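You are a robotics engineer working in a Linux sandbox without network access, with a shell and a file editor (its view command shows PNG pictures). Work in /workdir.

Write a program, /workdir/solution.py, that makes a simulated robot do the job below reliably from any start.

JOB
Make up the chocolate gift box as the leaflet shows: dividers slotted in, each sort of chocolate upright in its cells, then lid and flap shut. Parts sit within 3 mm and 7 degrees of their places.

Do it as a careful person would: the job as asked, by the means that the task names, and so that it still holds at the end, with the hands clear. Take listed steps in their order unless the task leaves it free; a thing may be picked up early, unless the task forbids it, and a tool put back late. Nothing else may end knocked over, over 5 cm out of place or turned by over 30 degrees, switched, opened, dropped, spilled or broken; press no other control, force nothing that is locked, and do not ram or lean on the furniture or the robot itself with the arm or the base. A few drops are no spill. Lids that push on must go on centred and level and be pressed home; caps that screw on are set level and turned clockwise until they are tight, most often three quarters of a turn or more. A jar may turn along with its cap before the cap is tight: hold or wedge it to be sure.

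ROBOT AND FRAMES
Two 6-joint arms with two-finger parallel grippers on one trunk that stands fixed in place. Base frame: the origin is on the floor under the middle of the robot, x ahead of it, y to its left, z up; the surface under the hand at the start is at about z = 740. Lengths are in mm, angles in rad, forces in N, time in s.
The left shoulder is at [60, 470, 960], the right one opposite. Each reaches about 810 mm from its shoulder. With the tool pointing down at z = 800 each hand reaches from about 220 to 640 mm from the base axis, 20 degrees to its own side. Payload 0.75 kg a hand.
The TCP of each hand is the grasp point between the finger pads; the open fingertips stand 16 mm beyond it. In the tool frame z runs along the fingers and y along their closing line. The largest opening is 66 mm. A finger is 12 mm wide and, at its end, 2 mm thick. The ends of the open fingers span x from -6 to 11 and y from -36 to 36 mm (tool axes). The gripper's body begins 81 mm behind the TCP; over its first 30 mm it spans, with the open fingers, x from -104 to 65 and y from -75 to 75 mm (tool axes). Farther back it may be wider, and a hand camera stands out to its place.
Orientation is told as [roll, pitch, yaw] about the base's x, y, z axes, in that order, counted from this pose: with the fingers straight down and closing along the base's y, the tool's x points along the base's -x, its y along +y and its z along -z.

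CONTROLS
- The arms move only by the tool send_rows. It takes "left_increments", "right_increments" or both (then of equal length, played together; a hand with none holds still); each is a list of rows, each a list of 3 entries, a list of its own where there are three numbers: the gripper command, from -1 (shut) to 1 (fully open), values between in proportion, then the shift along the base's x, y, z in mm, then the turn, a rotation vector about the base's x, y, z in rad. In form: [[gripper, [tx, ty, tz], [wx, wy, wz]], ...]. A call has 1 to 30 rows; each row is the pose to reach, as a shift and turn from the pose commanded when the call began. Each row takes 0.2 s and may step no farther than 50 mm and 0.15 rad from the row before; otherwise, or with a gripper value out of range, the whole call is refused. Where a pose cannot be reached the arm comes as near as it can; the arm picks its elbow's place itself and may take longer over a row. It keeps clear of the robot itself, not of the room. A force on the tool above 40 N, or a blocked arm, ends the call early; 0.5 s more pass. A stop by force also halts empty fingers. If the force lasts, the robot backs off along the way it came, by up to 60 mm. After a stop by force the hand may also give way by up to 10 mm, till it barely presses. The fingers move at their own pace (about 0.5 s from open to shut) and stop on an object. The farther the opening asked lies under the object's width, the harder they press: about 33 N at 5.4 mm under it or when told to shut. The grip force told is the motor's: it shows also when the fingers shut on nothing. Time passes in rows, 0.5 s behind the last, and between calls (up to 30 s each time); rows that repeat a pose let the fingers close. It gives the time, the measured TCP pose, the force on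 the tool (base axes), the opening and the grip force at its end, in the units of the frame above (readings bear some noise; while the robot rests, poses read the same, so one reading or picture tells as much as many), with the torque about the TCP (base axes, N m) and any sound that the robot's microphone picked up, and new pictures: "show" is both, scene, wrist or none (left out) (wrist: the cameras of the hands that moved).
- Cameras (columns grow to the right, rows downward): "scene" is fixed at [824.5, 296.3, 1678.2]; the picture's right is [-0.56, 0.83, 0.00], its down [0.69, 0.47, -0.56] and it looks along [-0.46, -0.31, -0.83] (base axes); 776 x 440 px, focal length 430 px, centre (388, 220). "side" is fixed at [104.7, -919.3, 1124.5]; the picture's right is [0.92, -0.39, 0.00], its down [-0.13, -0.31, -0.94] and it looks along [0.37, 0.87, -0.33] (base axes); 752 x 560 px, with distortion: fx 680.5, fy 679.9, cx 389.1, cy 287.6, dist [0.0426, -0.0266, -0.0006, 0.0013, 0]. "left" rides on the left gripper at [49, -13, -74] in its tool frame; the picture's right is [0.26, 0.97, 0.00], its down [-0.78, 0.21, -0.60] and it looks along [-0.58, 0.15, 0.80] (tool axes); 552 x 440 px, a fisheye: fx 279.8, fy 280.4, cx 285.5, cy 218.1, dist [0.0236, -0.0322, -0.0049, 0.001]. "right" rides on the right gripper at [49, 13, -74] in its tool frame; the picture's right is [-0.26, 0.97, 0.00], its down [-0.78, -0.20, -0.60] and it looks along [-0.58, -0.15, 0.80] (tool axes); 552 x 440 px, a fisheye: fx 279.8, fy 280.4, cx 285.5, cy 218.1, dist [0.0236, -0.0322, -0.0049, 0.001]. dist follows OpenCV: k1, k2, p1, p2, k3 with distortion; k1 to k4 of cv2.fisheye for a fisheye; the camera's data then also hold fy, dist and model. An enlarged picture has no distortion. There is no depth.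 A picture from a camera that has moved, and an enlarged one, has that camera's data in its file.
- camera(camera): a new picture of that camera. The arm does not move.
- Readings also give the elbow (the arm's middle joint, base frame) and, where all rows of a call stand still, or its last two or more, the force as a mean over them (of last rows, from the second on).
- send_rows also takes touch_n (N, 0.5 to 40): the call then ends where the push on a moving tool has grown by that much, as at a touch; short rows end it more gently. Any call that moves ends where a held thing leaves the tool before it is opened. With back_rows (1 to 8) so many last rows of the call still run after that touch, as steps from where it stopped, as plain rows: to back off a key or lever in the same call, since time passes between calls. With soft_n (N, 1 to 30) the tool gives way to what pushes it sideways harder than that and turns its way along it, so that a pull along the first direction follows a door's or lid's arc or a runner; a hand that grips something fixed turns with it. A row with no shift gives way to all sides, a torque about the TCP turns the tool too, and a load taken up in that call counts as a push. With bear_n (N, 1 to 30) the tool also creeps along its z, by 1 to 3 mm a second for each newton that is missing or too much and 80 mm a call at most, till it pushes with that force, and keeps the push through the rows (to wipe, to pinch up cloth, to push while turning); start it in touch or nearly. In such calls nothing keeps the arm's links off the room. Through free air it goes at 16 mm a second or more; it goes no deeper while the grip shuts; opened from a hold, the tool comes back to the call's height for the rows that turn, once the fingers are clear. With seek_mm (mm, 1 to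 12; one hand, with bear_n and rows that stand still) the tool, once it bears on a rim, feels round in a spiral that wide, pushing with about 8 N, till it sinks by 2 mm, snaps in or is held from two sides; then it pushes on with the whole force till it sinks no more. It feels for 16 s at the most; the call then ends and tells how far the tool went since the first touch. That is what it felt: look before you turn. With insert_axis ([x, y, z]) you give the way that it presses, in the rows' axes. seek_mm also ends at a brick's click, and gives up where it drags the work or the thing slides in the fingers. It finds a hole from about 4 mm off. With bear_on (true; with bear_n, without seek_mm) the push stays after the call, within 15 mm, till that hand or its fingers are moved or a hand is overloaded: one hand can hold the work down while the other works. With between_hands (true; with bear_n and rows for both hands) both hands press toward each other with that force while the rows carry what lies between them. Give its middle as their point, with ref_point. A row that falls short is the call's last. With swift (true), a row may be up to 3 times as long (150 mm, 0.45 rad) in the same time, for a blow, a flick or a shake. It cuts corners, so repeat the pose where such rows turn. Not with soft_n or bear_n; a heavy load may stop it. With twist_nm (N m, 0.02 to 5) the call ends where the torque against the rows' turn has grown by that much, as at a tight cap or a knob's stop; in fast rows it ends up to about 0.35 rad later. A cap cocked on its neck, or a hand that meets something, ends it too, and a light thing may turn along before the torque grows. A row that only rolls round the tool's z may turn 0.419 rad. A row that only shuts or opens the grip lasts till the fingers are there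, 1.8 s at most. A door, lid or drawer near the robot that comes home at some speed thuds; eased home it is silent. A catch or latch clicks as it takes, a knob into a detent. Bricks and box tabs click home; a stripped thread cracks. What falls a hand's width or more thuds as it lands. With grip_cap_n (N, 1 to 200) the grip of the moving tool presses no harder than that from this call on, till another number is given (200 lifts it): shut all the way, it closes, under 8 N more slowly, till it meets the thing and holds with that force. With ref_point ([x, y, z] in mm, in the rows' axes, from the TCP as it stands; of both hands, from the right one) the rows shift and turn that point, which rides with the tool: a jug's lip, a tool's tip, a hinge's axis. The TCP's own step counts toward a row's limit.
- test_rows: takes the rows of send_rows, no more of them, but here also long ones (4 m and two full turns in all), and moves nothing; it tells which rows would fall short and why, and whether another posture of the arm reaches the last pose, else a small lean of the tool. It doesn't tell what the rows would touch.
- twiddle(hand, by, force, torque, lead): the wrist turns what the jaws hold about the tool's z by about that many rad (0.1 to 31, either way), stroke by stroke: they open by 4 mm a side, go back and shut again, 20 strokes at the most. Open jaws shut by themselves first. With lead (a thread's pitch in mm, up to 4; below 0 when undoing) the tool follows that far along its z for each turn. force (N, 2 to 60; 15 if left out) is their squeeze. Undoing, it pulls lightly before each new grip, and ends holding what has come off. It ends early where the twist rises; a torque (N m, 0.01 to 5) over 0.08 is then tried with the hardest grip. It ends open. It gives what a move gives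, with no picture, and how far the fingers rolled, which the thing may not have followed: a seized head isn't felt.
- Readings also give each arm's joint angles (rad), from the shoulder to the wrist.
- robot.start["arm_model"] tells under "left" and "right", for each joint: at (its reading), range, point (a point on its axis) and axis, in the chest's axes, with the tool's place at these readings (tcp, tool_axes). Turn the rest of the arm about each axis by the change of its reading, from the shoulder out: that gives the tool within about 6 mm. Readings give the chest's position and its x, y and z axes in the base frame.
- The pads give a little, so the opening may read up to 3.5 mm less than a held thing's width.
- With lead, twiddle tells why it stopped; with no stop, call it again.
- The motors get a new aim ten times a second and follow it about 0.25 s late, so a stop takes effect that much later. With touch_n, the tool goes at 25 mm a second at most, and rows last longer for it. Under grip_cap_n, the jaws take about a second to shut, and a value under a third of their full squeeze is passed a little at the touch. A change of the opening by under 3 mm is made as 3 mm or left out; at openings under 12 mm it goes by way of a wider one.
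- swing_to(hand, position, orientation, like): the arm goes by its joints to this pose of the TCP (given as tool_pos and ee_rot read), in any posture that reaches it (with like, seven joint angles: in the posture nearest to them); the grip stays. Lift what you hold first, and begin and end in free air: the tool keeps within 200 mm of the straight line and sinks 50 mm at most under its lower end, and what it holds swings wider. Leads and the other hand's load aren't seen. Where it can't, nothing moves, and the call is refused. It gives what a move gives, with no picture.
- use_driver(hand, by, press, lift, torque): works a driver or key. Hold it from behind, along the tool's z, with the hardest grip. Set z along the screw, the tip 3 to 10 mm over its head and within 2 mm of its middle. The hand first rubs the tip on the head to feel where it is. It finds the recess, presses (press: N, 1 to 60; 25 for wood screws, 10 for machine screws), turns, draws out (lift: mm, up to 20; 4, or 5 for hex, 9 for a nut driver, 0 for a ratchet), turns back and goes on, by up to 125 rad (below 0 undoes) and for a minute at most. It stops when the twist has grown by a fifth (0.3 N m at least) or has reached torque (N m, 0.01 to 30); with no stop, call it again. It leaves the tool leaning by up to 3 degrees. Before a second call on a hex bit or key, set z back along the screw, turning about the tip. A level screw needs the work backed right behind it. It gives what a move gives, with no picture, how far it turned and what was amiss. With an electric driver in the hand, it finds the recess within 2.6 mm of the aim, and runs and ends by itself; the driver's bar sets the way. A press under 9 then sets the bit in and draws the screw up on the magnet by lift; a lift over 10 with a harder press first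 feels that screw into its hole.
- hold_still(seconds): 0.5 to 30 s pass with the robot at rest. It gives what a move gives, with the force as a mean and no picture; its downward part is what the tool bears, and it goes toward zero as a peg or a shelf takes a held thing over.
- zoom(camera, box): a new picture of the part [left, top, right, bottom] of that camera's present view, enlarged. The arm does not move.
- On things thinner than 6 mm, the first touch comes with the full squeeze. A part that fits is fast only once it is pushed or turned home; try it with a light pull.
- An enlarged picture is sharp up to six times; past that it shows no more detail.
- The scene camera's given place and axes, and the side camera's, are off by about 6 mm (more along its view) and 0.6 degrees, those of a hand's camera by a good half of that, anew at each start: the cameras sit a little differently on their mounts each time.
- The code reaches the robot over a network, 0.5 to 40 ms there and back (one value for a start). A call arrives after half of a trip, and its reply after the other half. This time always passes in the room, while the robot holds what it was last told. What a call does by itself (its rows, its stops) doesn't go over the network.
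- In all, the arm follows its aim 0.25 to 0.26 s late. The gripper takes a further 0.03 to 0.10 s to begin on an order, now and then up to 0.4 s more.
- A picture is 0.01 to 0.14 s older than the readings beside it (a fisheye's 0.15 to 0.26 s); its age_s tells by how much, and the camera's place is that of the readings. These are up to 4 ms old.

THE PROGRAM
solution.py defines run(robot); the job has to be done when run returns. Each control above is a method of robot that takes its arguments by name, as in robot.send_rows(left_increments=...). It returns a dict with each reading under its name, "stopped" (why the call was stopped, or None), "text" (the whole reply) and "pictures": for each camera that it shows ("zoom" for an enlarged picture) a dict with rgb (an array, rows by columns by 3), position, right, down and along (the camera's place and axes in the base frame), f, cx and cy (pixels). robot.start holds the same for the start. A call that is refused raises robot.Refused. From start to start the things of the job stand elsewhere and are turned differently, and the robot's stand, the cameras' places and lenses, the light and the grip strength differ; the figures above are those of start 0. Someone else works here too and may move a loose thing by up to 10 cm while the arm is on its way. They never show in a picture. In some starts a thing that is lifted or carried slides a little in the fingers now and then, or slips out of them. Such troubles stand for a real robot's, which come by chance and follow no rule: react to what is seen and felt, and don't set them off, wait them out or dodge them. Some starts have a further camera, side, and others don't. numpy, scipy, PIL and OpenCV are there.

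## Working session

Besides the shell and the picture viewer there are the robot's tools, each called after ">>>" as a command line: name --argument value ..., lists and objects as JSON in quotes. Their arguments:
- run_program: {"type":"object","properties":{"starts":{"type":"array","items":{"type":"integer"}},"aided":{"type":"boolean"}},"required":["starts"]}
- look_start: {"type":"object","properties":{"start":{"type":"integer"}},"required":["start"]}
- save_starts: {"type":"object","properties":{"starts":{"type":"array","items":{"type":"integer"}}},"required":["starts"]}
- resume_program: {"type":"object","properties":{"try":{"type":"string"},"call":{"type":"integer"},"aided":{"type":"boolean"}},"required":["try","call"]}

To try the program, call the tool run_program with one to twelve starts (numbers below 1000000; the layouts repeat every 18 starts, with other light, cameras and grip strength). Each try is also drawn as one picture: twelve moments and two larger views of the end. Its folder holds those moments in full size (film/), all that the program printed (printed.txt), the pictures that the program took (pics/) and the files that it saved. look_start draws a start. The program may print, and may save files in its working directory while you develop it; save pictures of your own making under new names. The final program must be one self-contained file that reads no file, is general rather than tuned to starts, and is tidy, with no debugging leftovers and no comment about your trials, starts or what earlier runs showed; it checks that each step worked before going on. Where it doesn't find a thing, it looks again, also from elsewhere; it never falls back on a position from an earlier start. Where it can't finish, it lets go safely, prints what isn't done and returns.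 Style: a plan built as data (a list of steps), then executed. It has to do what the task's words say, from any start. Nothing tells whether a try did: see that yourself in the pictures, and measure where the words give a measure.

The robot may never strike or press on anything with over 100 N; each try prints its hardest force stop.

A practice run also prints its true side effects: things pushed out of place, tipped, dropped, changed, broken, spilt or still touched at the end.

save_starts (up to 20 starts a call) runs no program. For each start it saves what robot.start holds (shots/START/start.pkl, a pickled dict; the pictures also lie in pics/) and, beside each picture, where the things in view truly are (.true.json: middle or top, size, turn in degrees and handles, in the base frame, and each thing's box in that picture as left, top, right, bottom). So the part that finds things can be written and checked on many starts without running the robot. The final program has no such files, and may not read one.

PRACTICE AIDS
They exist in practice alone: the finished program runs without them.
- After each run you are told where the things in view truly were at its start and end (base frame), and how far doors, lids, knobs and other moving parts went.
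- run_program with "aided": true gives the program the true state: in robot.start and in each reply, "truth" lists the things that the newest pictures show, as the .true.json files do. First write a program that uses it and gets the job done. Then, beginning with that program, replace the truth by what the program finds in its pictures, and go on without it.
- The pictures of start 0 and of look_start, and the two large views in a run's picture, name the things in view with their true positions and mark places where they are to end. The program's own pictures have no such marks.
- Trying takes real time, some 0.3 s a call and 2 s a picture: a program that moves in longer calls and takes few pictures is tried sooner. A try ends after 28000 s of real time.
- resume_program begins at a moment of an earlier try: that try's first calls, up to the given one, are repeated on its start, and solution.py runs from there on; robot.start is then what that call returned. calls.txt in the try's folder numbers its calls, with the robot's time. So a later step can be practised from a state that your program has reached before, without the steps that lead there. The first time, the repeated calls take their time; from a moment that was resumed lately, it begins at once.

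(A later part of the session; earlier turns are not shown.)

```bash
cd /workdir; cat src/g_bench.py src/h_worker.py; cat dev.py | head -80; cat e22.py e21.py dsum.py ds.sh mk.sh fin.sh
```

```text
# ------------------------------------------------------------------ what is known of the table

BOARD_TOP, BOARD_HALF = TABLE + 15, np.array([112.0, 137.0])      # the tray and the rack are alike
PLINTH = np.array([[-200, -700, TABLE], [200, 700, 836]])       # the robot's own base
LEAFLET_FOOT = 540.0


@dataclass(eq=False)
class Divider:
    kind: str
    pose: np.ndarray

    def hull(self, margin=0.5):
        half = DIVIDER_HALF[self.kind]
        return block_corners(np.array([[-half, -SKIN, 0], [half, SKIN, DIVIDER_HIGH]]) + [[-margin], [margin]])


@dataclass
class Bench:
    box: np.ndarray = None
    lid: float = LID_OPEN
    flap: float = 0.0
    seated: list = field(default_factory=list)          # numbers of the slots that hold a divider
    dividers: list = field(default_factory=list)        # those not in the box yet
    chocolates: list = field(default_factory=list)      # those not in their cells yet
    packed: dict = field(default_factory=dict)          # cell -> chocolate, posed in the box's frame
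    filled: list = field(default_factory=list)          # cells in which a chocolate was let go
    boards: list = field(default_factory=list)          # the poses of tray and rack
    misses: list = field(default_factory=list)          # places where picking a chocolate failed
    phantoms: list = field(default_factory=list)        # places where a close look showed none after all

    def in_box(self, point):
        return (abs(carry(inv(self.box), point)[:2]) < [HALF_X, HALF_Y]).all()

    def parts(self):
        """The box with its dividers, then lid and flap, in the box's frame."""
        return ([(BOX, np.eye(4))] + [(DIVIDERS[SLOTS[k][0]], SLOTS[k][1]) for k in self.seated]
                + [(LID, lid_pose(self.lid)), (FLAP, flap_pose(self.lid, self.flap))])

    def placed_chocolates(self):
        """Each chocolate with its pose in the base frame."""
        return ([(each, each.pose) for each in self.chocolates]
                + [(each, self.box @ each.pose) for each in self.packed.values()])

    def covers(self, box, eye, point):
        """The corners of those parts of the box, and of chocolates in it, that may hide a point from an eye."""
        shapes = []
        for model, pose in self.parts()[:-2]:
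            ends = carry(inv(box @ pose), [eye, point])
            shapes += [carry(box @ pose, block_corners(block + [[-0.4], [0.4]])) for block in model.blocks
                       if not ((ends < block[0] - 8).all(0) | (ends > block[1] + 6).all(0)).any()]
        return shapes + [carry(box @ each.pose, each.hull()) for each in self.packed.values()
                         if norm(carry(box, each.middle) - eye) < norm(point - eye)
                         and norm(carry(box, each.middle) - point) > 15]

    def supports(self, point, doubt=0.0):
        """The heights of what may lie under a point that is known only so well: table, board or box."""
        tops = [(pose, BOARD_HALF) for pose in self.boards] + [(shifted(self.box, FLOOR * UP), np.array([HALF_X, HALF_Y]))]
        outside = [(abs(carry(inv(pose), point)[:2]) - halves).max() for pose, halves in tops]
        return ([pose[2, 3] for (pose, _), far in zip(tops, outside) if far < doubt]
                + [TABLE] * int(min(outside) >= -doubt))

    def lid_blocks(self, angle):
        return [(self.box @ lid_pose(angle), np.array([[-HALF_X, -HALF_Y, 0], [HALF_X, HALF_Y, 4]]), False),
                (self.box @ flap_pose(angle, self.flap), FLAP.blocks[0], False)]

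    def obstacles(self, without=()):
        """Blocks and cylinders: (pose, low and high corner, whether round)."""
        found = [(np.eye(4), PLINTH, False)]
        found += [(pose, np.array([[*-BOARD_HALF, -15], [*BOARD_HALF, 0]]), False) for pose in self.boards]
        found += [(pose, np.array([[-RADIUS, -RADIUS, 0], [RADIUS, RADIUS, HEIGHT[each.sort]]]), True)
                  for each, pose in self.placed_chocolates() if each not in without]
        dividers = [(each.kind, each.pose) for each in self.dividers if each not in without]
        if self.box is None:
            found.append((np.eye(4), np.array([[200, -300, TABLE], [700, 450, TABLE + 195]]), False))
        elif "box" not in without:
            dividers += [(SLOTS[k][0], self.box @ SLOTS[k][1]) for k in self.seated]
            found += [(self.box, block, False) for block in BOX.blocks if "walls" not in without]
            if "lid" not in without:
                found += self.lid_blocks(self.lid)
        return found + [(pose, np.array([[-DIVIDER_HALF[kind], -SKIN, 0], [DIVIDER_HALF[kind], SKIN, DIVIDER_HIGH]]), False)
                        for kind, pose in dividers]


def count_near(places, point):
    return sum(norm((point - place)[:2]) < 22 for place in places)


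def distances(obstacles, points, horizon):
    """The signed distance from each point to the nearest obstacle, up to the horizon."""
    nearest = np.full(len(points), horizon)
    for pose, block, is_round in obstacles:
        corners = carry(pose, block_corners(block))
        near = np.flatnonzero(((points > corners.min(0) - horizon) & (points < corners.max(0) + horizon)).all(1))
        local, half = abs(carry(inv(pose), points[near]) - block.mean(0)), np.ptp(block, axis=0) / 2
        over = np.stack([norm(local[:, :2], axis=1), local[:, 2]], 1) - half[1:] if is_round else local - half
        nearest[near] = np.minimum(nearest[near], norm(np.maximum(over, 0), axis=1) + np.minimum(over.max(1), 0))
    return nearest


def clearance(obstacles, poses, balls, table=TABLE, foot=None):
    """For each tool pose, how far the balls stay from obstacles, table and leaflet."""
    centres = carry(poses, balls[:, :3])
    gaps = distances(obstacles, centres.reshape(-1, 3), max(70.0, 28 + balls[:, 3].max())).reshape(centres.shape[:2])
    foot = np.maximum(LEAFLET_FOOT, poses[:, :1, 3] + 35 if foot is None else foot)
    leaflet = 0.87 * (foot + 0.55 * (centres[..., 2] - TABLE) - centres[..., 0])
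    return (np.minimum(np.minimum(gaps, leaflet), centres[..., 2] - table) - balls[:, 3]).min(1)


# ------------------------------------------------------------------ moving and looking

LOOKING_TURNS = np.array([tool_turn(yaw, pitch) for yaw in np.radians(np.arange(0, 360, 15))
                          for pitch in np.arange(-1.0, 1.01, 0.1)])


class Worker:
    """Both hands, and what they know of the table."""

    def __init__(self, robot):
        self.left, self.right = self.hands = Hand(robot, "left"), Hand(robot, "right")
        self.bench = Bench()

    def other(self, hand):
        return self.right if hand is self.left else self.left

    def obstacles(self, hand, without=()):
        other = self.other(hand)
        return self.bench.obstacles(without) + ([] if "hand" in without else other.blocks(other.pose))

    def rate(self, hand, poses, balls, without=(), least=2.0, ample=12.0):
        """The cost of tool poses: low with room for the joints and the gripper, endless without."""
        cost = np.full(len(poses), np.inf)
        q = hand.joints_for(poses)
        slack = np.minimum(q - JOINT_LOW, JOINT_HIGH - q)
        able = np.flatnonzero(slack.min(1) > 0)
        if len(able):
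            gap = clearance(self.obstacles(hand, without), poses[able], balls)
            tight = np.maximum(1 - slack[able] / [0.2, 0.15, 0.4, 0.2, 0.2, 0.2], 0) ** 2
            cramped = np.maximum((ample - gap) / (ample - least), 0) ** 2
            cost[able] = np.where(gap >= least, 2 * tight.sum(1) + 3 * cramped + 0.1 * abs(q[able, 5]), np.inf)
        return cost

    def rate_grips(self, hand, tools, opening, thing, least, ample):
        """The cost of poses for gripping or setting down a thing, the room to draw back and to rise counted in."""
        without, balls = [thing, "hand"], gripper_balls(opening + 10)
        cost = self.rate(hand, tools, gripper_balls(opening), without, least, ample)
        able = np.isfinite(cost)
        if able.any():
            gaps = [clearance(self.obstacles(hand, without), poses, balls[balls[:, 2] < -10])
                    for poses in (tools[able] @ flat(0, 0, -42), shifted(tools[able], 30 * UP))]
            cost[able] += np.maximum(3 - np.min(gaps, 0), 0)
        return cost

    def raised(self, hand, pose, height):
        """Joints for a pose lifted to a height, and drawn in as far as the arm's reach asks."""
        pose = shifted(pose, UP * max(height - pose[2, 3], 0))
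        wrist = pose[:3, 3] - HAND * pose[:3, 2] - hand.shoulder
        excess = max(norm(wrist[:2]) - np.sqrt(575 ** 2 - wrist[2] ** 2), 0)
        return np.clip(hand.joints_for(shifted(pose, -excess * unit(wrist * [1, 1, 0]))), JOINT_LOW, JOINT_HIGH)

    def routes(self, hand, goal):
        """Ways to a goal as joint paths: plain ones first, the shortest ahead, then ones by chance places."""
        def path_through(stops):
            path = [hand.joints]
            for stop in stops + [hand.joints_for(goal)]:
                a, count = path[-1], int(np.ceil(abs((stop - path[-1]) * [23, 23, 19, 10.5, 10.5, 8.4]).max() - 0.01))
                path += [a + (stop - a) * k / count for k in range(1, count + 1)]

        start, front = hand.pose, frame(tool_turn(-0.7 * hand.side), [270, 230 * hand.side, 0])
        plain = [path_through([])]
        for height in (815, 850, 900, 960, 1010):
            first, middle, last = (self.raised(hand, pose, max(height, 850 * (pose is front))) for pose in (start, front, goal))
            middle[5] = (first[5] + last[5]) / 2
            plain += [path_through([first, last]), path_through([first, middle, last])]
        yield from sorted(plain, key=len)
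        chance = np.random.default_rng(0)
        for _ in range(120):
            ends = [shifted(pose, chance.normal([0, 0, 35], [40, 40, 15])) for pose in (start, goal)]
            heights = 0, chance.uniform(820, 1000)
            yield path_through([self.raised(hand, ends[k], heights[level]) for k, level in ((0, 0), (0, 1), (1, 1), (1, 0))])

    def travel(self, hand, goal):
        """Takes the first way that keeps clear of everything known, or else the clearest.

        The margin grows with the distance from the way's ends, as a moving arm strays from its path.
        """
        obstacles, balls = self.obstacles(hand), hand.balls()
        if hand.adrift and clearance(obstacles, hand.pose[None], balls)[0] > 10:
            hand.anchor()
        best, least = None, np.inf
        for tried, path in enumerate(self.routes(hand, goal)):
            if least < 2 or least < 6 and tried > 10:
                break
            fine = np.vstack([path[:1]] + [a + (b - a) * [[1 / 3], [2 / 3], [1]] for a, b in zip(path, path[1:])])
            poses = hand.pose_at(fine)
            gaps = clearance(obstacles, poses, balls)
            run = np.r_[0, np.cumsum(norm(np.diff(poses[:, :3, 3], axis=0), axis=1))]
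            margin = np.minimum(26, np.minimum(gaps[0] + run / 8, gaps[-1] + (run[-1] - run) / 8))
            short = ((margin - gaps) / np.maximum(margin / 14, 1)).max()
            if short < least:
                best, least = path, short
        if least > 10:
            raise Trouble(f"the {hand.name} hand has no clear way")
        if len(best) > 1:
            hand.follow(best[1:])

    def backed_off(self, hand, pose, distance):
        """A pose drawn back along the fingers, or straight up where the arm can't do that."""
        back = pose @ flat(0, 0, -distance)
        return back if hand.slack(back) > -0.02 else hand.pose_at(self.raised(hand, pose, pose[2, 3] + distance))

    def let_go(self, hand, opening, lift):
        hand.grip(opening, rows=5)
        hand.take(None)
        hand.move(shifted(hand.pose, 14 * UP), shifted(hand.pose, lift * UP), step=8)

    def park(self, hand):
        goal = frame(tool_turn(0.1 * hand.side), [300, 480 * hand.side, 940])
        if norm((hand.pose - goal)[:3, 3]) > 60:
            self.travel(hand, goal)

    def viewpoint(self, hand, point, distance, slant=0.0, azimuth=None, roll=0.0, reserved=()):
        """A tool pose that sees a point past the fingers, as near to the wanted direction as can be.

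        It keeps clear of the poses that are reserved for the other hand.
        """
        if azimuth is None:
            azimuth = np.arctan2(*(point - hand.shoulder)[1::-1])
        wanted = about(2, azimuth) @ about(1, -slant) @ -UP
        turns = np.tile(LOOKING_TURNS, (3, 1, 1))
        ranges = np.repeat([distance, distance * 1.2, distance * 1.5], len(LOOKING_TURNS))
        sights = turns @ CLEAR_VIEW
        poses = frame(turns, point - sights * ranges[:, None] - turns @ hand.lens[:3, 3])
        cost = (6 * np.arccos(np.clip(sights @ wanted, -1, 1)) + 3 * (ranges / distance - 1)
                + 0.8 * abs(wrap(hand.joints_for(poses)[:, 5] - roll)))
        cost[hand.slack(poses) <= 0] = np.inf
        few = np.argsort(cost)[:150]
        cost = cost[few] + self.rate(hand, poses[few], hand.balls(), least=12, ample=30)
        for pose in reserved:
            cost += np.maximum(22 - clearance(self.other(hand).blocks(pose), poses[few], hand.balls()), 0) ** 2 / 30
        if not np.isfinite(cost.min()):
            raise Trouble(f"the {hand.name} hand finds no place to look from")
        return poses[few[cost.argmin()]]

    def look(self, hand, points):
        view = hand.look(points)
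        other = self.other(hand)
        for shape in other.shapes():
            middle = shape.mean(0)
            view.hide(carry(inv(view.pose) @ other.pose, shape + 4 * np.sign(shape - middle)))
        return view

    def look_down(self, hand, point, radius, distance, **direction):
        self.travel(hand, self.viewpoint(hand, np.array(point, float), distance, **direction))
        return self.look(hand, point + block_corners(np.array([[-radius, -radius, 0], [radius, radius, 0]])))

    # -------------------------------------------------------------- seeing the box

    def look_at_box(self, hand):
        reach = np.array([[-HALF_X - 14, -HALF_Y - 14, 0], [HALF_X + 14, HALF_Y + 14, RIM + 25]])
        return self.look(hand, carry(self.bench.box, block_corners(reach)))

    def fit_box(self, view, guess, off):
        """The box's pose as this picture shows it, and the share of its edges that agree."""
        start = inv(view.pose) @ guess
        parts = self.bench.parts()
        view = view.without([carry(guess @ each.pose, each.hull(1.5)) for each in self.bench.packed.values()]
                            + [carry(hand.pose @ hand.hold, hand.held.hull(2))
                               for hand in self.hands if hand.held not in (None, "box")])
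        rigid = len(parts) - 2 * (self.bench.lid > 0)

        def place(x):
            box = start @ nudge(x)
            return [box @ pose for _, pose in parts]

        def find(poses, reach):
            return all_edges(view, [(model, pose) for (model, _), pose in zip(parts, poses)], reach, rigid)

        x, _, found = fit(place, find, [off] * 3 + [off / 200] * 3, narrowing(off * view.focal / start[2, 3].clip(80)))
        dbg('      box', [(e.agreeing(p), e.expected) for e, p in zip(found, place(x))], x * [1, 1, 1, 57, 57, 57]) if BOXLOG else 0
        walls = share_agreeing(found[:1], place(x)) if self.bench.lid else 1
        return guess @ nudge(x), min(walls + 0.15, share_agreeing(found, place(x)))

    def search_box(self, view, around, within):
        fits = [self.fit_box(view, guess, 14) for guess in box_guesses(view, around, within)]
        return next((pose for pose, share in fits if share > 0.6), None)

    def see_box(self, view, off=6.0, guess=None):
        """The box's pose as the arm that took this picture has to aim for it."""
        guess, fits = self.bench.box if guess is None else guess, []
        for x, y, wider in ((0, 0, 1), (7, 7, 1.3), (-7, -7, 1.3), (7, -7, 1.3), (-7, 7, 1.3), (0, 0, 3)):
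            fits.append(self.fit_box(view, guess @ flat(x, y, 0), off * wider))
            if fits[-1][1] > 0.8:
                break
        box, share = max(fits, key=lambda each: each[1])
        if share < 0.6:
            raise Trouble("the box isn't where it was")
        self.bench.box = levelled(box)
        return box

    def find_box(self):
        for hand, point in ((self.left, (420, 80)), (self.right, (400, 0)), (self.left, (330, 200)),
                            (self.right, (350, -150)), (self.left, (520, 150))):
            self.park(self.other(hand))
            view = self.look_down(hand, (*point, TABLE), 280, 320, slant=0.25)
            box = self.search_box(view, point, 200)
            if box is not None:
                self.bench.box = levelled(box)
                return
        raise Trouble("the box is nowhere to be seen")

    # -------------------------------------------------------------- calibration

    def measure_fingers(self):
        for hand in self.hands:
            hand.anchor()
        for hand in self.hands:
            for x in (380, 450, 320):
                self.travel(hand, frame(tool_turn(0, -0.1), [x, 380 * hand.side, 980]))
                try:
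                    hand.find_lens()
                    break
                except Trouble as trouble:
                    print(trouble)
            else:
                raise Trouble(f"the {hand.name} camera's place can't be measured")

    def calibrate(self):
        """Finds each joint's offset from views of the box in several postures; one view may be a misfit.

        The left arm looks first and last, so that it shows if the box has moved meanwhile.
        """
        postures, sightings = [(0.3, 0, 300), (0.1, 1.5, 240), (0.8, 0, 280), (0.2, -1.5, 240)], []
        self.left.doubt = self.right.doubt = 20.0
        for hand, (slant, roll, distance) in [*product([self.left], postures[:2]), *product([self.right], postures),
                                              *product([self.left], postures[2:])]:
            self.park(self.other(hand))
            self.travel(hand, self.viewpoint(hand, self.bench.box[:3, 3], distance, slant, roll=roll))
            view = self.look(hand, self.bench.box[:3, 3] + block_corners(np.outer([-1, 1], [150, 150, 0])))
            if roll == 0 and slant < 0.5:
                hand.find_tint(view)
            box, share = self.fit_box(view, self.bench.box, 14)
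            box = box if share > 0.6 else self.search_box(view, self.bench.box[:3, 3], 110)
            if box is not None:
                sightings.append((hand, hand.joints, inv(hand.pose) @ box))
                misses = self.fit_joints(sightings)
        if len(sightings) > 6 and misses.max() > 3.5:
            del sightings[misses.max(1).argmax()]
        if len(sightings) < 6 or self.fit_joints(sightings).max() > 6:
            raise Trouble("the views of the box don't agree")
        self.left.doubt = self.right.doubt = 0.0

    def fit_joints(self, sightings):
        def misses(x):
            box = inv(flat(x[0], x[1], TABLE, x[2]))
            bias = dict(zip(self.hands, x[3:].reshape(2, 6)))
            return np.array([six_of(box @ forward(hand.shoulder, joints + bias[hand]) @ seen) / ([1.5] * 3 + [0.008] * 3)
                             for hand, joints, seen in sightings])

        start = np.r_[self.bench.box[:2, 3], yaw_of(self.bench.box), self.left.bias, self.right.bias]
        x = least_squares(lambda x: np.r_[misses(x).ravel(), x[3:] / 0.025], start, x_scale="jac").x
        self.bench.box = flat(x[0], x[1], TABLE, x[2])
        self.left.bias, self.right.bias = x[3:].reshape(2, 6)
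        return abs(misses(x))


# ---- development only
import pickle, time, io, base64, zlib, traceback
np.set_printoptions(precision=1,suppress=True,linewidth=170)
LOG=[];SEEN={};CK={};TXT=[];NC=[0,0]
def dbg(*a): TXT.append(' '.join(str(x) for x in a))
def plain(w):
    st=dict(bench={k:v for k,v in w.bench.__dict__.items()},hands=[{k:v for k,v in h.__dict__.items() if k not in('robot','reply')} for h in w.hands],rest={k:v for k,v in w.__dict__.items() if k not in('bench','hands','left','right')})
    b=io.BytesIO()
    class P(pickle.Pickler):
        def persistent_id(s,o): return o.__name__ if o in (Chocolate,Divider) else None if isinstance(o,type) else None
    class P(pickle.Pickler):
        def persistent_id(s,o): return o.__name__ if isinstance(o,type) and o.__name__ in('Chocolate','Divider') else None
        def reducer_override(s,o):
            if type(o).__name__ in('Chocolate','Divider'): return type(o),tuple(o.__dict__.values())
            return NotImplemented
    P(b).dump(st);return b.getvalue()
def restore(data,robot=None):
    class U(pickle.Unpickler):
        def persistent_load(s,n): return globals()[n]
    st=U(io.BytesIO(data)).load();w=Job.__new__(Job);w.bench=Bench(**st['bench']);w.__dict__.update(st['rest']);hs=[]
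    w.bench.boards=[b if not isinstance(b,tuple) else b[0]@flat(0,0,0,np.pi/2*(b[1][0]>b[1][1])) for b in w.bench.boards]
    for d in st['hands']:
        h=Hand.__new__(Hand);h.doubt=0;h.__dict__.update(d);h.robot=robot;hs.append(h)
        if robot: h.reply=robot.start
    w.left,w.right=w.hands=tuple(hs);return w
class Spy:
    def __init__(s,robot): s.r=robot;s.start=robot.start;s.Refused=robot.Refused;s.truth(robot.start)
    def truth(s,r):
        for t in r.get('truth',[]): SEEN[(t['name'],tuple(t['centre']))]=t
    def __getattr__(s,n):
        def call(**k):
            r=getattr(s.r,n)(**k);NC[0]+=1;NC[1]+=n=='zoom';s.truth(r);s.last=r
            for l in r['text'].split('\n'):
                if l.startswith('heard'): dbg('   ',r['time'],l)
            if globals().get('TRACE') and n=='send_rows': dbg('  T',NC[0],trace(s.r.camera(camera='scene')['truth'],r,k))
            return r
        return call
_look=Hand.look
def look(self,points):
    v=_look(self,points);r=self.robot.last;c=r['pictures']['zoom']
    import sys
    f=sys._getframe(1);names=[]
    while f and len(names)<5: names.append(f.f_code.co_name);f=f.f_back
    LOG.append(dict(n=len(LOG),call=NC[0],time=self.reply['time'],hand=self.name,stack=names,state=plain(W[0]),pic={k:x for k,x in c.items() if k!='rgb'},truth=r.get('truth')))
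    return v
Hand.look=look
W=[None]
def checkpoint(tag): CK[tag]=(NC[0],plain(W[0]));dbg('==',tag,'call',NC[0],'pic',len(LOG),'t',max(h.reply.get('time',0) for h in W[0].hands),'real',round(time.time()-T0),'cpu',round(time.process_time()))
def finish():
    pickle.dump(dict(LOG=LOG,CK=CK,SEEN=SEEN),open('log.pkl','wb'));open('dbg.txt','w').write('\n'.join(TXT)+'\n')
T0=time.time()
def begin(robot):
    spy=Spy(robot)
    if 'RESUME' in globals():
        W[0]=restore(zlib.decompress(base64.b64decode(RESUME[1])),spy);NC[0]=RESUME[0]
    else: W[0]=Job(spy)
    return W[0]
def truth_chocs(w):
    for t in SEEN.values():
        if t['name'].endswith('chocolate'):
            s={'foi':'foil','sta':'star','nut':'nut'}[t['name'][:3]];w.bench.chocolates.append(Chocolate(s,flat(t['centre'][0],t['centre'][1],t['centre'][2]-HEIGHT[s]/2)))

def _wrap(cls,name,after):
    o=getattr(cls,name)
    def f(self,*a,**k):
        n=NC[0];r=o(self,*a,**k);after(self,NC[0]-n,r,*a,**k);return r
    setattr(cls,name,f)
_wrap(Arm,'settle',lambda h,n,r,goal,**k: dbg('      settle',h.name,n,h.error(goal)*[1,1,1e3],'call',NC[0]))
_wrap(Arm,'grip',lambda h,n,r,*a,**k: dbg('      grip',h.name,round(float(a[0]),1),h.width,h.reply.get(h.name+'_gripper_force'),h.pose[:3,3],'call',NC[0]))
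_follow=Arm.follow
def follow(h,path,*a,**k):
    q=h.joints;_follow(h,path,*a,**k)
    if globals().get('JLOG') and abs(path[-1]-q).max()<.15: dbg('         want',(path[-1]-q)*1e3,'miss',(h.joints-path[-1])*1e3,'sag',h.sag*1e3,'band',h.band*1e3)
Arm.follow=follow
BOXLOG=0
def truth_near(h,p,R=None):
    T=h.robot.last.get('truth') or [];T=[t for t in T if t['name'].endswith('chocolate') and norm(np.array(t['centre'])-p)<30]
    return [(t['name'][:4],t['centre'],t['tilt']) for t in T]
Job=Worker
def true_state(robot,w):
    T=robot.camera(camera='scene')['truth'];NC[0]+=1;b=[t for t in T if 'box' in t['name']]
    return (b[0]['centre'],b[0]['yaw'],b[0]['tilt']) if b else None
def run(robot):
    w=begin(robot);b=w.bench;rng=np.random.default_rng(int(abs(robot.start['left_tool_pos'][0])*10));G=globals()
    _set,_draw=set_in_cell,draw_to_middle
    def set_off(work,hand,pose):
        t=pose@inv(hand.hold);x=unit(np.cross(t[:3,1],UP))
        _set(work,hand,shifted(pose,x*rng.choice([-1,1])*rng.uniform(2.5,4.5)+t[:3,1]*[1,1,0]*rng.uniform(-1.5,1.5)))
    def draw(work,cell,offset,hands):
        G['JLOG']=1;dbg('DRAW',cell,offset,'call',NC[0],'pic',len(LOG));before=work.bench.box;sags=[h.sag.copy() for h in work.hands];n=NC[0]
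        try: h=_draw(work,cell,offset,hands)
        finally: G['JLOG']=0
        try:
            o=check_cell(work,h,cell)[1]
        except Trouble as t: o=np.array([99.,99,99])
        six=six_of(inv(before)@work.bench.box)
        dbg('RESULT',cell,h.name,'from',offset[:2],'to',o[:2],'calls',NC[0]-n,'box',six[[0,1,5]]*[1,1,57],'dsag',(h.sag-sags[work.hands.index(h)])*1e3,'w',h.width)
        return h
    G['set_in_cell'],G['draw_to_middle']=set_off,draw
    try:
        if 'RESUME' not in G:
            for step in PLAN[:10]:
                if not perform(w,step): return
        checkpoint('ready')
        for step in PLAN[10:10+NPACK]:
            if not perform(w,step): return
        free_hands(w,False)
    finally: finish()
Job=Worker
def inbox_truth(robot,w):
    T=robot.camera(camera='scene')['truth'];NC[0]+=1;P=w.bench.box;B=[t for t in T if 'box' in t['name']]
    return ('box',B[0]['centre'] if B else None,'divz',[t['centre'][2] for t in T if 'divider' in t['name'] and t['centre'][2]>756],
      [(t['name'][:3],carry(inv(P),t['centre']).round().astype(int).tolist(),t['tilt']) for t in T if t['name'].endswith('chocolate') and w.bench.in_box(np.array(t['centre'])) and all(norm(carry(P,e.middle)-t['centre'])>8 for e in w.bench.packed.values())])
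def run(robot):
    w=begin(robot);b=w.bench;rng=np.random.default_rng(int(abs(robot.start['left_tool_pos'][0])*10))
    try:
        if 'RESUME' not in globals():
            for step in PLAN[:10+NPACK]:
                if not perform(w,step): return
        checkpoint('ready');hand=None
        for k in range(NDROP):
            try:
                if hand is None or hand.held is None:
                    if not b.chocolates: break
                    c=min(b.chocolates,key=lambda e:-round(e.axis[2])+norm(e.middle-b.box[:3,3])/1000)
                    hand,rise=pick_chocolate(w,c)
                p=carry(b.box,[rng.uniform(-68,68),rng.uniform(-50,40),0])
                opts=frame(np.array([tool_turn(y,rng.uniform(-.6,.6)) for y in SPINS]),p+rng.uniform(72,95)*UP)
                w.travel(hand,opts[(w.rate(hand,opts,hand.balls())+rng.uniform(0,2,len(opts))).argmin()])
                sort=hand.held.sort;hand.grip(50);hand.take(None);n=len(b.packed)
                checkpoint(f'drop{k}')
                for attempt in range(3):
                    try:
                        if attempt: free_hands(w,False)
                        v=look_into_box(w,w.right,attempt)
                        dbg('DROP' if not attempt else 'again',k,sort,inbox_truth(robot,w))
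                        strays=review_cells(w,v)
                        if not strays: dbg('RESULT',k,'no stray; packed',n,len(b.packed),inbox_truth(robot,w));break
                        b.chocolates=strays+[e for e in b.chocolates if not b.in_box(e.middle)]
                        hand,rise=pick_stray(w,strays[0])
                        b.chocolates=[e for e in b.chocolates if not b.in_box(e.middle)]
                        dbg('RESULT',k,'picked at',attempt,inbox_truth(robot,w));break
                    except Trouble as t: dbg('!!',t,'pic',len(LOG))
                else:
                    dbg('RESULT',k,'FAILED',inbox_truth(robot,w));return
            except Trouble as t:
                dbg('!! outer',t);free_hands(w,False)
                if c in b.chocolates: b.chocolates.remove(c)
    finally: finish()
import re,sys
for s in sys.argv[1:]:
    L=open(f'runs/{s}/dbg.txt').read().split('\n')
    for j,l in enumerate(L):
        if l.startswith('DRAW'):
            row=[l.split(' call')[0][5:].replace(' 0. ]',']')]
            for m in L[j+1:]:
                m=m.strip()
                if m.startswith('settle'): row.append(re.sub(r' +[\d.]+ *\]',']',m.split(' call')[0][7:].replace('right ','R').replace('left ','L')))
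                if m.startswith('grip'): row.append('g'+m.split()[3])
                if m.startswith('RESULT'): row.append('to'+m.split(' to')[1].split('calls')[0]+m.split('box')[1].split('dsag')[0]);break
                if m.startswith(('DRAW','==','placed','see')) and len(row)>2 and not m.startswith('placed'): row.append('!');break
            print(s[-3:],re.sub(' +',' ',' '.join(row)).replace('[ ','[')[:200])
for r in "$@"; do echo "=== $r"; bash dr.sh $r | awk '/^DROP/{if(s)print s; s=$2" "$3" "; n=split($0,a,"\\[\\("); s=s a[2]; p=0} /^ stray /{p++} /^!!/{s=s" {"substr($0,4,40)"}"} /^RESULT/{s=s" -> "$3" "$4" "$5" looks "p} END{print s}' | cut -c1-260; done
#!/bin/bash
cd /workdir; cat src/[a-z]_*.py "$@" > /workdir/solution.py
#!/bin/bash
# final build: no dbg lines
cd /workdir; cat src/[a-z]_*.py | grep -v '^ *dbg(' > solution.py; python3 -m py_compile solution.py && wc -l solution.py; grep -n "dbg\|BOXLOG\|truth" solution.py
```

```bash
cd /workdir; ls runs | tail -14; python3 dsum.py $(ls runs | grep ^054) | cut -c1-190; grep -n "def grip_pose" -A8 src/*.py
```

```text
052_start327
052_start328
053_start317
053_start318
053_start321
053_start322
053_start324
053_start327
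054_start317
054_start318
054_start321
054_start322
054_start324
054_start327
317 2 [-0.7 -3.9 ] L1 [0.6 1.7] L4 [1.1 0.2] g26.4 L3 [0.4 0.1] g30.3 L0 [0.7 0.4] g50.4 to [0.4 0.5] [-3. -5.9 0.5] 
317 4 [-2.1 2.7 ] L1 [0.7 0.4] L4 [0.4 0.] g26.1 L2 [0.3 0.1] g30.0 L0 [1.8 1.5] g50.1 to [0.4 -0.4] [0.4 -3.1 0.3] 
317 0 [-1.8 1.2 ] L3 [0.7 0.6] L4 [0.6 1.8] g26.1 L4 [0.5 0.3] g30.3 L0 [0.3 0.8] g50.1 to [-0.1 -0.5] [0.2 -0.3 -0.1] 
317 1 [0.1 -3. ] L5 [1. 1.4] L4 [1.2 1.9] g23.7 L4 [0.5 0.8] g26.4 L0 [0.7 1.5] g49.5 to [-2.6 -1.5] [-0.2 -3.9 0.4] 
317 1 [-2.6 -1.4 ] L3 [0.6 1.1] L2 [0.6 0.2] g24.0 L2 [0.4 0.8] g27.9 L0 [0.9 0.3] g50.1 to [0. 0.1] [0.3 0.6 0.2] 
317 3 [-0.1 -2.8 ] L3 [0.5 1.2] L4 [2.2 2.1] g23.7 L6 [1.6 0.3] g27.9 L0 [0.9 3.6] g49.8 to [3. -0.4] [-11.7 -5. 0.6] 
317 3 [3. -0.1 ] L5 [0.5 0.6] L4 [0.5 1.1] g24.3 L2 [0.4 0.5] g28.2 L0 [1.1 0.1] g50.4 to [-1.2 1.1] [9.7 8. 0.8] 
317 5 [1.4 -2.4 ] L2 [0.4 1.] L4 [2. 2.] g28.8 L4 [0.6 0.7] g30.3 L0 [2. 0.] g50.4 to [-0.1 -1.4] [-0.5 -6. 0. ] 
317 6 [-2.6 -3. ] L4 [0.5 0.3] L4 [1. 2.2] g24.6 g19.8 L0 [0.8 1.8] g49.8 to [-0.6 -0.4] [-1. -5.4 0.4] 
317 11 [1.2 3. ] R3 [0.6 0.7] R4 [0.9 0.3] g26.1 R4 [0.4 0.2] g30.0 R0 [1.2 2.1] g50.1 to [0.4 0.1] [-0.8 -0.2 0.2] 
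317 7 [1.7 2.6] L3 [0.8 0.8] L3 [0.5 0.8] g25.8 L4 [0.6 0.5] g28.8 L0 [1.3 2.2] g49.8 to [-1. 1.] [0.3 1.7 1. ] 
318 0 [3.4 -2.6 ] L3 [0.8 1.2] L4 [1.6 2.2] g24.5 L1 [0.5 0.7] g25.2 L0 [3.6 5.1] g50.2 to [1.5 -3.4] [3.5 -2.2 -0.1] 
318 0 [1.5 -3.5 ] L1 [0.5 0.4] L4 [1.8 1.5] g24.5 g7.9 L0 [1.6 3.] g49.7 to [0.7 -3.3] [4.4 -1.1 0.5] 
318 0 [0.7 -3.3 ] L2 [0.7 0.3] L1 [0.7 0.7] g26.3 L2 [0.4 0.] g30.2 L0 [1.6 0.9] g50.2 to [0.1 0. ] [-0.6 -0.3 -0. ] 
318 1 [0.2 4. ] L3 [0.2 0.9] L4 [1. 1.5] g23.6 L4 [0.5 0.3] g27.5 L0 [1.2 5.8] g49.7 to [-2.3 -0. ] [0.1 -4.8 -0.1] 
318 1 [-2.2 -0.1 ] L1 [0.5 0.4] L2 [0.6 0.4] g23.9 L1 [0.4 0.4] g28.1 L0 [0.2 0.8] g50.0 to [-1. 0.3] [0.1 -0.3 -0.1] 
318 5 [-2.2 -2.3 ] L1 [0.8 1.1] L4 [1.2 0.5] g26.3 L3 [0.4 1.] g30.2 L0 [0.6 0.5] g50.2 to [0.2 -1. ] [-4.3 2.4 -0. ] 
318 2 [-0.4 -3.3 ] R1 [0.3 1.6] R1 [0.8 0.6] g26.3 R1 [0.3 0.7] g30.2 R0 [1.5 0.9] g50.2 to [1.6 0.2] [3.2 4.8 -0.4] 
318 6 [1.8 2.6] R3 [0.6 0.1] R4 [1.5 1.7] g26.3 R2 [0.5 1.1] g30.2 R0 [0.9 1.6] g50.2 to [0.3 -0.7] [-0.2 -0.9 -0.1] 
318 11 [1.9 1.9] R6 [0.7 0.3] R4 [2.2 2.3] g24.7 g4.0 R0 [2.2 3.9] g49.7 to [3. 4.1] [-6. 0.3 -0.2] 
318 11 [3. 4. 0.] R5 [0.3 0.3] R4 [1.1 3.1] g24.8 R6 [0.4 0.4] g27.2 R1 [2.7 0.4] g50.2 to [-1.2 -2.8] [-0.8 0. -0.2] 
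318 11 [-1.3 -2.8 ] R3 [0.4 0.7] R4 [0.8 1.2] g26.3 R6 [3.1 3.5] g30.2 R0 [2.3 3.3] g50.2 to [-0.7 -2. ] [0.1 0.3 0.1] 
318 8 [-2.7 -2.7 ] R3 [0.4 0.2] R4 [1.6 2.9] g24.1 R6 [1.5 0.6] g28.3 R0 [3.7 1.2] g50.2 to [0.7 -3. ] [-0.1 1.1 -0.3] 
318 8 [0.6 -2.8 ] R3 [0.5 0.5] R4 [0.8 2.1] g23.9 R6 [0.3 1.6] g28.1 R0 [1. 1.] g50.0 to [1.2 -0.7] [-0.1 0.1 0.1] 
321 1 [-3.7 2.5 ] L2 [0.5 0.7] L4 [0.9 1.8] g23.8 L6 [1.2 1.7] g27.9 L0 [0.9 1.8] g49.8 to [-2.5 -0.3] [3.6 -3.3 -0.1] 
321 1 [-2.4 -0.4 ] L1 [0.8 0.2] L4 [0.8 1.1] g23.8 L6 [1.6 2.] g27.9 L0 [0.8 0.8] g49.8 to [-2.4 -0.4] [0.3 0.4 -0. ] 
321 1 [-2.4 -0.4 ] L1 [0.6 0.3] L3 [0.4 0.2] g24.1 L4 [0.5 0.6] g27.2 L0 [1.6 1.8] g50.2 to [0.2 -0.2] [-0.7 -0.1 0. ] 
321 2 [-3.9 -2.3 ] L1 [0.5 1.3] L4 [0.4 1.9] g25.8 L5 [0.8 0.1] g28.9 L0 [0.5 1.1] g50.0 to [-0.9 -2.8] [-0.3 -2.8 -0. ] 
321 2 [-0.9 -2.8 ] L1 [0.5 0.7] L4 [1.2 2.4] g26.4 L4 [0.1 0.] g30.3 L0 [2.5 5.7] g50.3 to [-1.2 -0.5] [1.1 0.4 -0. ] 
321 3 [2.2 3.4] L2 [0.4 0.3] L4 [0.7 1.5] g24.0 L6 [0.8 1.5] g28.1 L0 [1.6 2.7] g50.0 to [-0.3 -0.4] [-1.7 0.4 -0.1] 
321 8 [-2.5 2.1 ] R1 [0.3 0.5] R4 [1.4 2.7] g23.6 R4 [0.5 0.9] g27.5 R0 [2.5 3.7] g49.6 to [2.5 -0.9] [5.3 2. -0.3] 
321 8 [2.5 -1. ] R2 [0.7 0.2] R4 [0.6 0.9] g24.5 R2 [0.4 0.4] g28.6 R0 [1.8 4.5] g49.5 to [-0.1 -0.3] [0. 0. 0.1] 
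321 4 [-3.1 1.8 ] R1 [0.2 0.1] R4 [1.3 1.8] g26.0 R5 [0.7 1.2] g29.9 R0 [0.4 1.] g50.0 to [-0.1 -0.2] [0.1 0.3 -0.1] 
321 7 [-2.9 -2.8 ] R1 [0.6 0.4] R4 [2.8 3.6] g25.5 R6 [1.2 0.2] g26.5 R1 [2.8 2.9] g50.5 to [0.5 -2. ] [0.9 0.9 0.2] 
321 0 [-3.4 3.2 ] L2 [0.1 1.5] L4 [0.4 1.7] g26.0 L3 [0.5 0.2] g30.1 L0 [1.3 1.1] g50.2 to [-1. -0.4] [2.8 -3.5 0.3] 
321 5 [2.4 -2.5 ] L1 [0.8 0.7] L4 [0.4 1.5] g26.2 L6 [0.6 1.1] g30.1 L0 [2.3 0.4] g50.2 to [1.3 -1.3] [-2.5 0.8 0.2] 
321 10 [-0.1 -2.2 ] R2 [0.2 1.] R3 [0.6 0.] g24.5 R6 [0.9 0.] g28.4 R0 [1.6 2.1] g50.3 to [-0.9 0.7] [-0. -0. -0.] 
322 1 [3.6 -1.9 ] L4 [0.7 0.7] L4 [1.3 1.5] g23.8 L5 [0.7 0.1] g27.9 L0 [3.6 1.3] g49.9 to [-0.8 -0.5] [5.5 0.8 0. ] 
322 0 [-2.8 3.4 ] L1 [0.3 0.9] L4 [1.8 1.5] g26.1 L2 [0.5 0.3] g30.2 L0 [1.7 3.7] g50.1 to [0.2 1.6] [4.1 -4.3 -0.3] 
322 5 [-3.5 2.9 ] L5 [1. 0.4] L2 [0.8 0.8] g26.0 L4 [0.6 0.] g30.0 L0 [1.3 0.8] g50.1 to [0.6 0.1] [3. -4.8 -0.4] 
322 2 [-1.1 -3.1 ] L6 [0.9 0.1] L4 [1.3 2.3] g26.3 L5 [0.4 0.9] g30.3 L0 [1.3 0.1] g50.3 to [-1.4 -1.5] [1.4 -4.9 0.1] 
322 4 [-3.2 2. ] L3 [0.4 0.4] L4 [0.3 1.9] g26.1 L4 [0.7 0.2] g30.2 L0 [1.1 0.2] g50.2 to [1. -0.5] [2.7 -5.5 -0.2] 
322 6 [2.4 -3. ] L5 [0.5 0.4] L4 [2.3 1.] g25.9 L6 [1.1 0.] g29.9 L0 [5. 2.2] g49.9 to [-0.7 -0.5] [2.2 -5.9 -0.3] 
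322 11 [2.2 -2.7 ] L2 [0.1 0.1] L4 [0.9 0.9] g26.3 L4 [0.6 0.5] g30.3 L0 [0.9 0.9] g50.3 to [-0.4 0. ] [4.2 -5.9 0.1] 
322 7 [-1.5 -1.8 ] L4 [0.7 0.2] L4 [0.7 1.5] g26.3 L4 [0.6 0.8] g30.2 L0 [1.4 3.5] g50.2 to [-1.8 -1.5] [1.6 -5.2 0.3] 
322 7 [-1.8 -1.5 ] L4 [0.8 0.1] L4 [1.3 2.4] g26.3 L2 [0.3 0.3] g29.1 L1 [3. 1.1] g50.1 to [-2.3 -2.1] [-2.2 6.8 0.5] 
322 7 [-2.3 -2.1 ] L3 [0.3 0.4] L4 [2.8 1.8] g26.1 L4 [0.5 0.1] g30.2 L0 [0.4 0.4] g50.1 to [-1.7 -2.9] [8.1 -5.6 0.4] 
322 7 [-1.5 -2.9 ] L4 [0.7 0.1] L2 [0.7 0.2] g26.1 L6 [0.6 0.6] g30.2 L0 [1.3 0.3] g50.1 to [1.9 -0. ] [1.8 -0.1 0.2] 
324 2 [-1.7 -2.6 ] L5 [0.5 0.3] L4 [1.2 2.3] g26.5 L6 [1. 1.9] g30.4 L0 [1.5 1.3] g50.4 to [-1.9 0.5] [-0.1 -5.7 -0.4] 
324 1 [-3.4 1.2 ] R2 [0.5 1.2] R4 [1.5 1.1] g23.9 R6 [0.3 0.3] g27.0 R0 [1.3 0.7] g50.0 to [-1.5 -0.2] [-0. -0.3 -0. ] 
324 3 [-1.7 -3.5 ] R3 [0.4 0.4] R4 [0.9 1.1] g24.2 R3 [0.4 0.] g28.1 R0 [2.1 1.1] g50.3 to [-0.8 0.1] [0.2 -1.1 -0. ] 
324 0 [2.1 -2.5 ] L6 [0.1 0.3] L4 [1. 2.2] g24.9 L3 [0.3 0.6] g26.5 L1 [1.5 1.3] g50.4 to [2.1 -1.1] [2.5 -5.3 0.1] 
324 0 [2.1 -1.2 ] L1 [0.3 0.9] L4 [1.9 2.5] g25.1 L5 [0.7 0.1] g27.2 L1 [1. 0.6] g50.1 to [-0. -0.7] [-0.4 -1.2 0.3] 
324 4 [-2.2 0.2 ] R6 [1.8 1.7] R4 [0.9 0.5] g26.2 R2 [0.2 0.4] g30.2 R0 [1.2 0.2] g50.3 to [0.1 -0.2] [0.4 -1.3 -0.3] 
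324 5 [-3.1 3.5 ] R3 [0.6 0.6] R4 [0.8 1.4] g26.3 R5 [0.3 0.2] g30.2 R0 [0.9 1.6] g50.3 to [-1.5 0.6] [0.4 0.7 0.3] 
324 6 [-4.7 1.3 ] R2 [0.5 0.4] R4 [1.7 2.4] g24.8 g12.0 R0 [2.1 2.6] g50.0 to [-3.8 0.6] [7.4 -1. 1.3] 
324 6 [-3.6 0.7 ] R4 [0.4 0.3] R4 [0.9 2.] g25.1 g16.2 R0 [1.9 3.6] g50.3 to [-4.5 4.1] [-2.4 -7. 0.4] 
324 6 [-4.5 4.2 ] R2 [0.7 1.] R4 [1.7 2.3] g24.8 g16.7 R0 [0.6 2.5] g49.7 to [-3.1 3.2] [8.5 -1.8 0.9] 
324 6 [-3.1 3.2 ] R3 [0.1 1.2] R2 [0.8 0.7] g25.2 g18.3 R0 [0.8 2.] g50.3 to [-3.6 4.3] [-2.3 -0.6 0.2] 
324 6 [-3.6 4.3 ] R1 [0.2 0.9] R4 [1.5 2.5] g24.6 g4.8 R0 [1.6 1.5] g49.6 to [-2.5 3.2] [0.1 -5.8 1.2] 
327 0 [-4.3 3.1 ] L2 [0.4 1.2] L2 [0.5 0.1] g26.2 L3 [0.6 0.] g30.2 L0 [1.1 0.8] g50.2 to [0.6 0.1] [1. -1.6 -0.1] 
327 1 [-1.6 1.9 ] to [-1.3 1.1] [3.7 -3.4 0.3] 
327 5 [-5.2 6. ] L2 [0.8 1.] L4 [2.2 3.5] g26.9 g18.7 L0 [0.6 1.7] g49.6 to [-1.5 1.6] [6. -2.8 0.1] 
327 5 [-1.6 1.6 ] L3 [0.5 0.] L1 [0.7 0.] g26.0 L1 [0.2 0.1] g29.2 L0 [1. 0.3] g50.2 to [-0.5 0.5] [-1. -2.8 -0. ] 
327 2 [0.3 -3.9 ] L2 [0.4 0.1] L4 [3. 1.8] g26.0 L2 [0.4 0.3] g30.0 L0 [1.3 0.2] g50.0 to [1.5 -0.7] [-2.6 0.4 0.3] 
327 3 [1.4 4.5] L5 [0.9 0.2] L4 [1.1 1.] g24.1 L4 [0.2 0.3] g27.9 L0 [1.7 1.8] g50.0 to [-0. 0.3] [-5.8 -4.3 0.3] 
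327 6 [2.5 2.5] R6 [0.8 2.3] R4 [1.2 1.] g26.0 R4 [0.2 1.] g29.2 R0 [3.7 2.3] g50.2 to [-0.2 -0.5] [0.7 -0.5 0. ] 
327 11 [4.5 -0.8 ] R3 [0.6 0.8] R2 [0.5 0.3] g26.2 R4 [0.2 0.] g30.2 R0 [2.8 1.1] g50.2 to [0.6 0.2] [-0.2 -0.9 -0.5] 
327 4 [3.2 -1.3 ] L2 [0.7 2.] L4 [2.4 2.4] g25.0 g4.0 L0 [0.2 0.4] g50.0 to [-1.5 -3.3] [3.6 -1.5 0.3] 
327 4 [-1.6 -3.4 ] L4 [0.8 0.] L4 [1.4 1.8] g26.2 L4 [0.2 0.3] g29.2 L0 [1.9 0.6] g50.2 to [0.4 -0.1] [-0.1 4.7 -0.1] 
327 7 [1.7 2.8] R5 [0.6 0.4] R4 [0.7 1.6] g26.2 R4 [0.1 0.5] g30.2 R0 [2. 2.2] g50.2 to [0.6 1.6] [-0.2 -1.3 -0.2] 
src/j_box.py:5:def grip_pose(tips, yaw, lean=0.0):
src/j_box.py-6-    """The tool pose with its fingertips at a point."""
src/j_box.py-7-    return frame(tool_turn(yaw, lean), tips) @ flat(0, 0, -TIP)
src/j_box.py-8-
src/j_box.py-9-
src/j_box.py-10-# The box as balls: its bottom with the room that the flap needs to swing, and the open lid.
src/j_box.py-11-BOX_BALLS = np.vstack([balls_along([loop(HALF_X - 5, HALF_Y - 5, 5)] + [[[-82, y, 5], [82, y, 5]] for y in (-80, -32, 0, 32)], 5, 18),
src/j_box.py-12-                       balls_along([carry(lid_pose(LID_OPEN), loop(HALF_X, HALF_Y + 15, 0) - np.array([0, 15, 0]))], 5, 35)])
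src/j_box.py-13-WALL_GRIPS = [grip_pose(tips, yaw + flip, lean)
```

```bash
cd /workdir; sed -n 1,60p src/e_choc.py
```

```text
# ------------------------------------------------------------------ chocolates

HEIGHT = {"foil": 27.0, "star": 25.0, "nut": 24.0}
RADIUS, CUP_TOP = 13.5, 10.7
CIRCLE = np.stack([np.cos(np.arange(24) * np.pi / 12), np.sin(np.arange(24) * np.pi / 12)], 1)


def lathed(*profile):
    return np.array([[*(radius * way), z] for radius, z in profile for way in CIRCLE])


# Each sort as convex pieces from the bottom up: (colour, corners).
CUP = ("cocoa", lathed((13.25, 0), (14.8, CUP_TOP)))
SHOULDERS = {"foil": (11.05, 25.15), "star": (11.95, 24.65), "nut": (RADIUS, 21.65)}     # the rims of the top faces
PIECES = {"foil": [CUP, ("red", lathed((RADIUS, CUP_TOP), (RADIUS, 19.9), SHOULDERS["foil"], (1, 26.9)))],
          "star": [CUP, ("cream", lathed((RADIUS, CUP_TOP), (RADIUS, 22.6), SHOULDERS["star"])),
                   ("star", lathed((4.5, 25.5)))],
          "nut": [CUP, ("cocoa", lathed((RADIUS, CUP_TOP), SHOULDERS["nut"], (3, 23.5))),
                  ("orange", lathed((3.9, 23.8), (2.9, 26), (1, 27)))]}
SOLES = {"foil": lathed((13, 0)), "star": lathed((10.5, 0)), "nut": lathed((10.5, 0))}
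FACES = {"foil": [("red", lathed((3, 26.5), (8, 25.7)))],           # the colours of each sort's top
         "star": [("cream", lathed((10, 24.7))), ("star", lathed((1, 25.3), (2.5, 25.3)))],
         "nut": [("cocoa", lathed((8, 22.6))), ("orange", lathed((1, 26.8), (2, 26.4)))]}
POSTURES = ([np.eye(3), about(0, np.pi)]
            + [about(2, yaw) @ about(1, np.pi / 2) for yaw in np.radians(np.arange(0, 360, 22.5))])


@dataclass(eq=False)
class Chocolate:
    """The pose has its origin under the cup and z toward the top."""
    sort: str
    pose: np.ndarray

    @property
    def middle(self):
        return carry(self.pose, [0, 0, HEIGHT[self.sort] / 2])

    @property
    def axis(self):
        return self.pose[:3, 2]

    def hull(self, margin=0.5):
        """Corners round it, in its own frame."""
        return lathed((RADIUS + margin, -margin), (RADIUS + margin, HEIGHT[self.sort] + margin))


def resting(sort, posture, place):
    """The pose of a chocolate that rests in this posture with its middle over a point of its support."""
    half = HEIGHT[sort] / 2
    return frame(posture, place + UP * (half * abs(posture[2, 2]) + RADIUS * norm(posture[:2, 2])) - half * posture[:, 2])


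def layers(sort, pose):
    """A chocolate's pieces from the back to the front, for a pose in the camera's frame."""
    height = inv(pose)[2, 3]
    cup, body, *garnish = PIECES[sort]
    if height > CUP_TOP + 8:
        return [cup, body] + garnish * int(height > 45 or sort == "nut")
```

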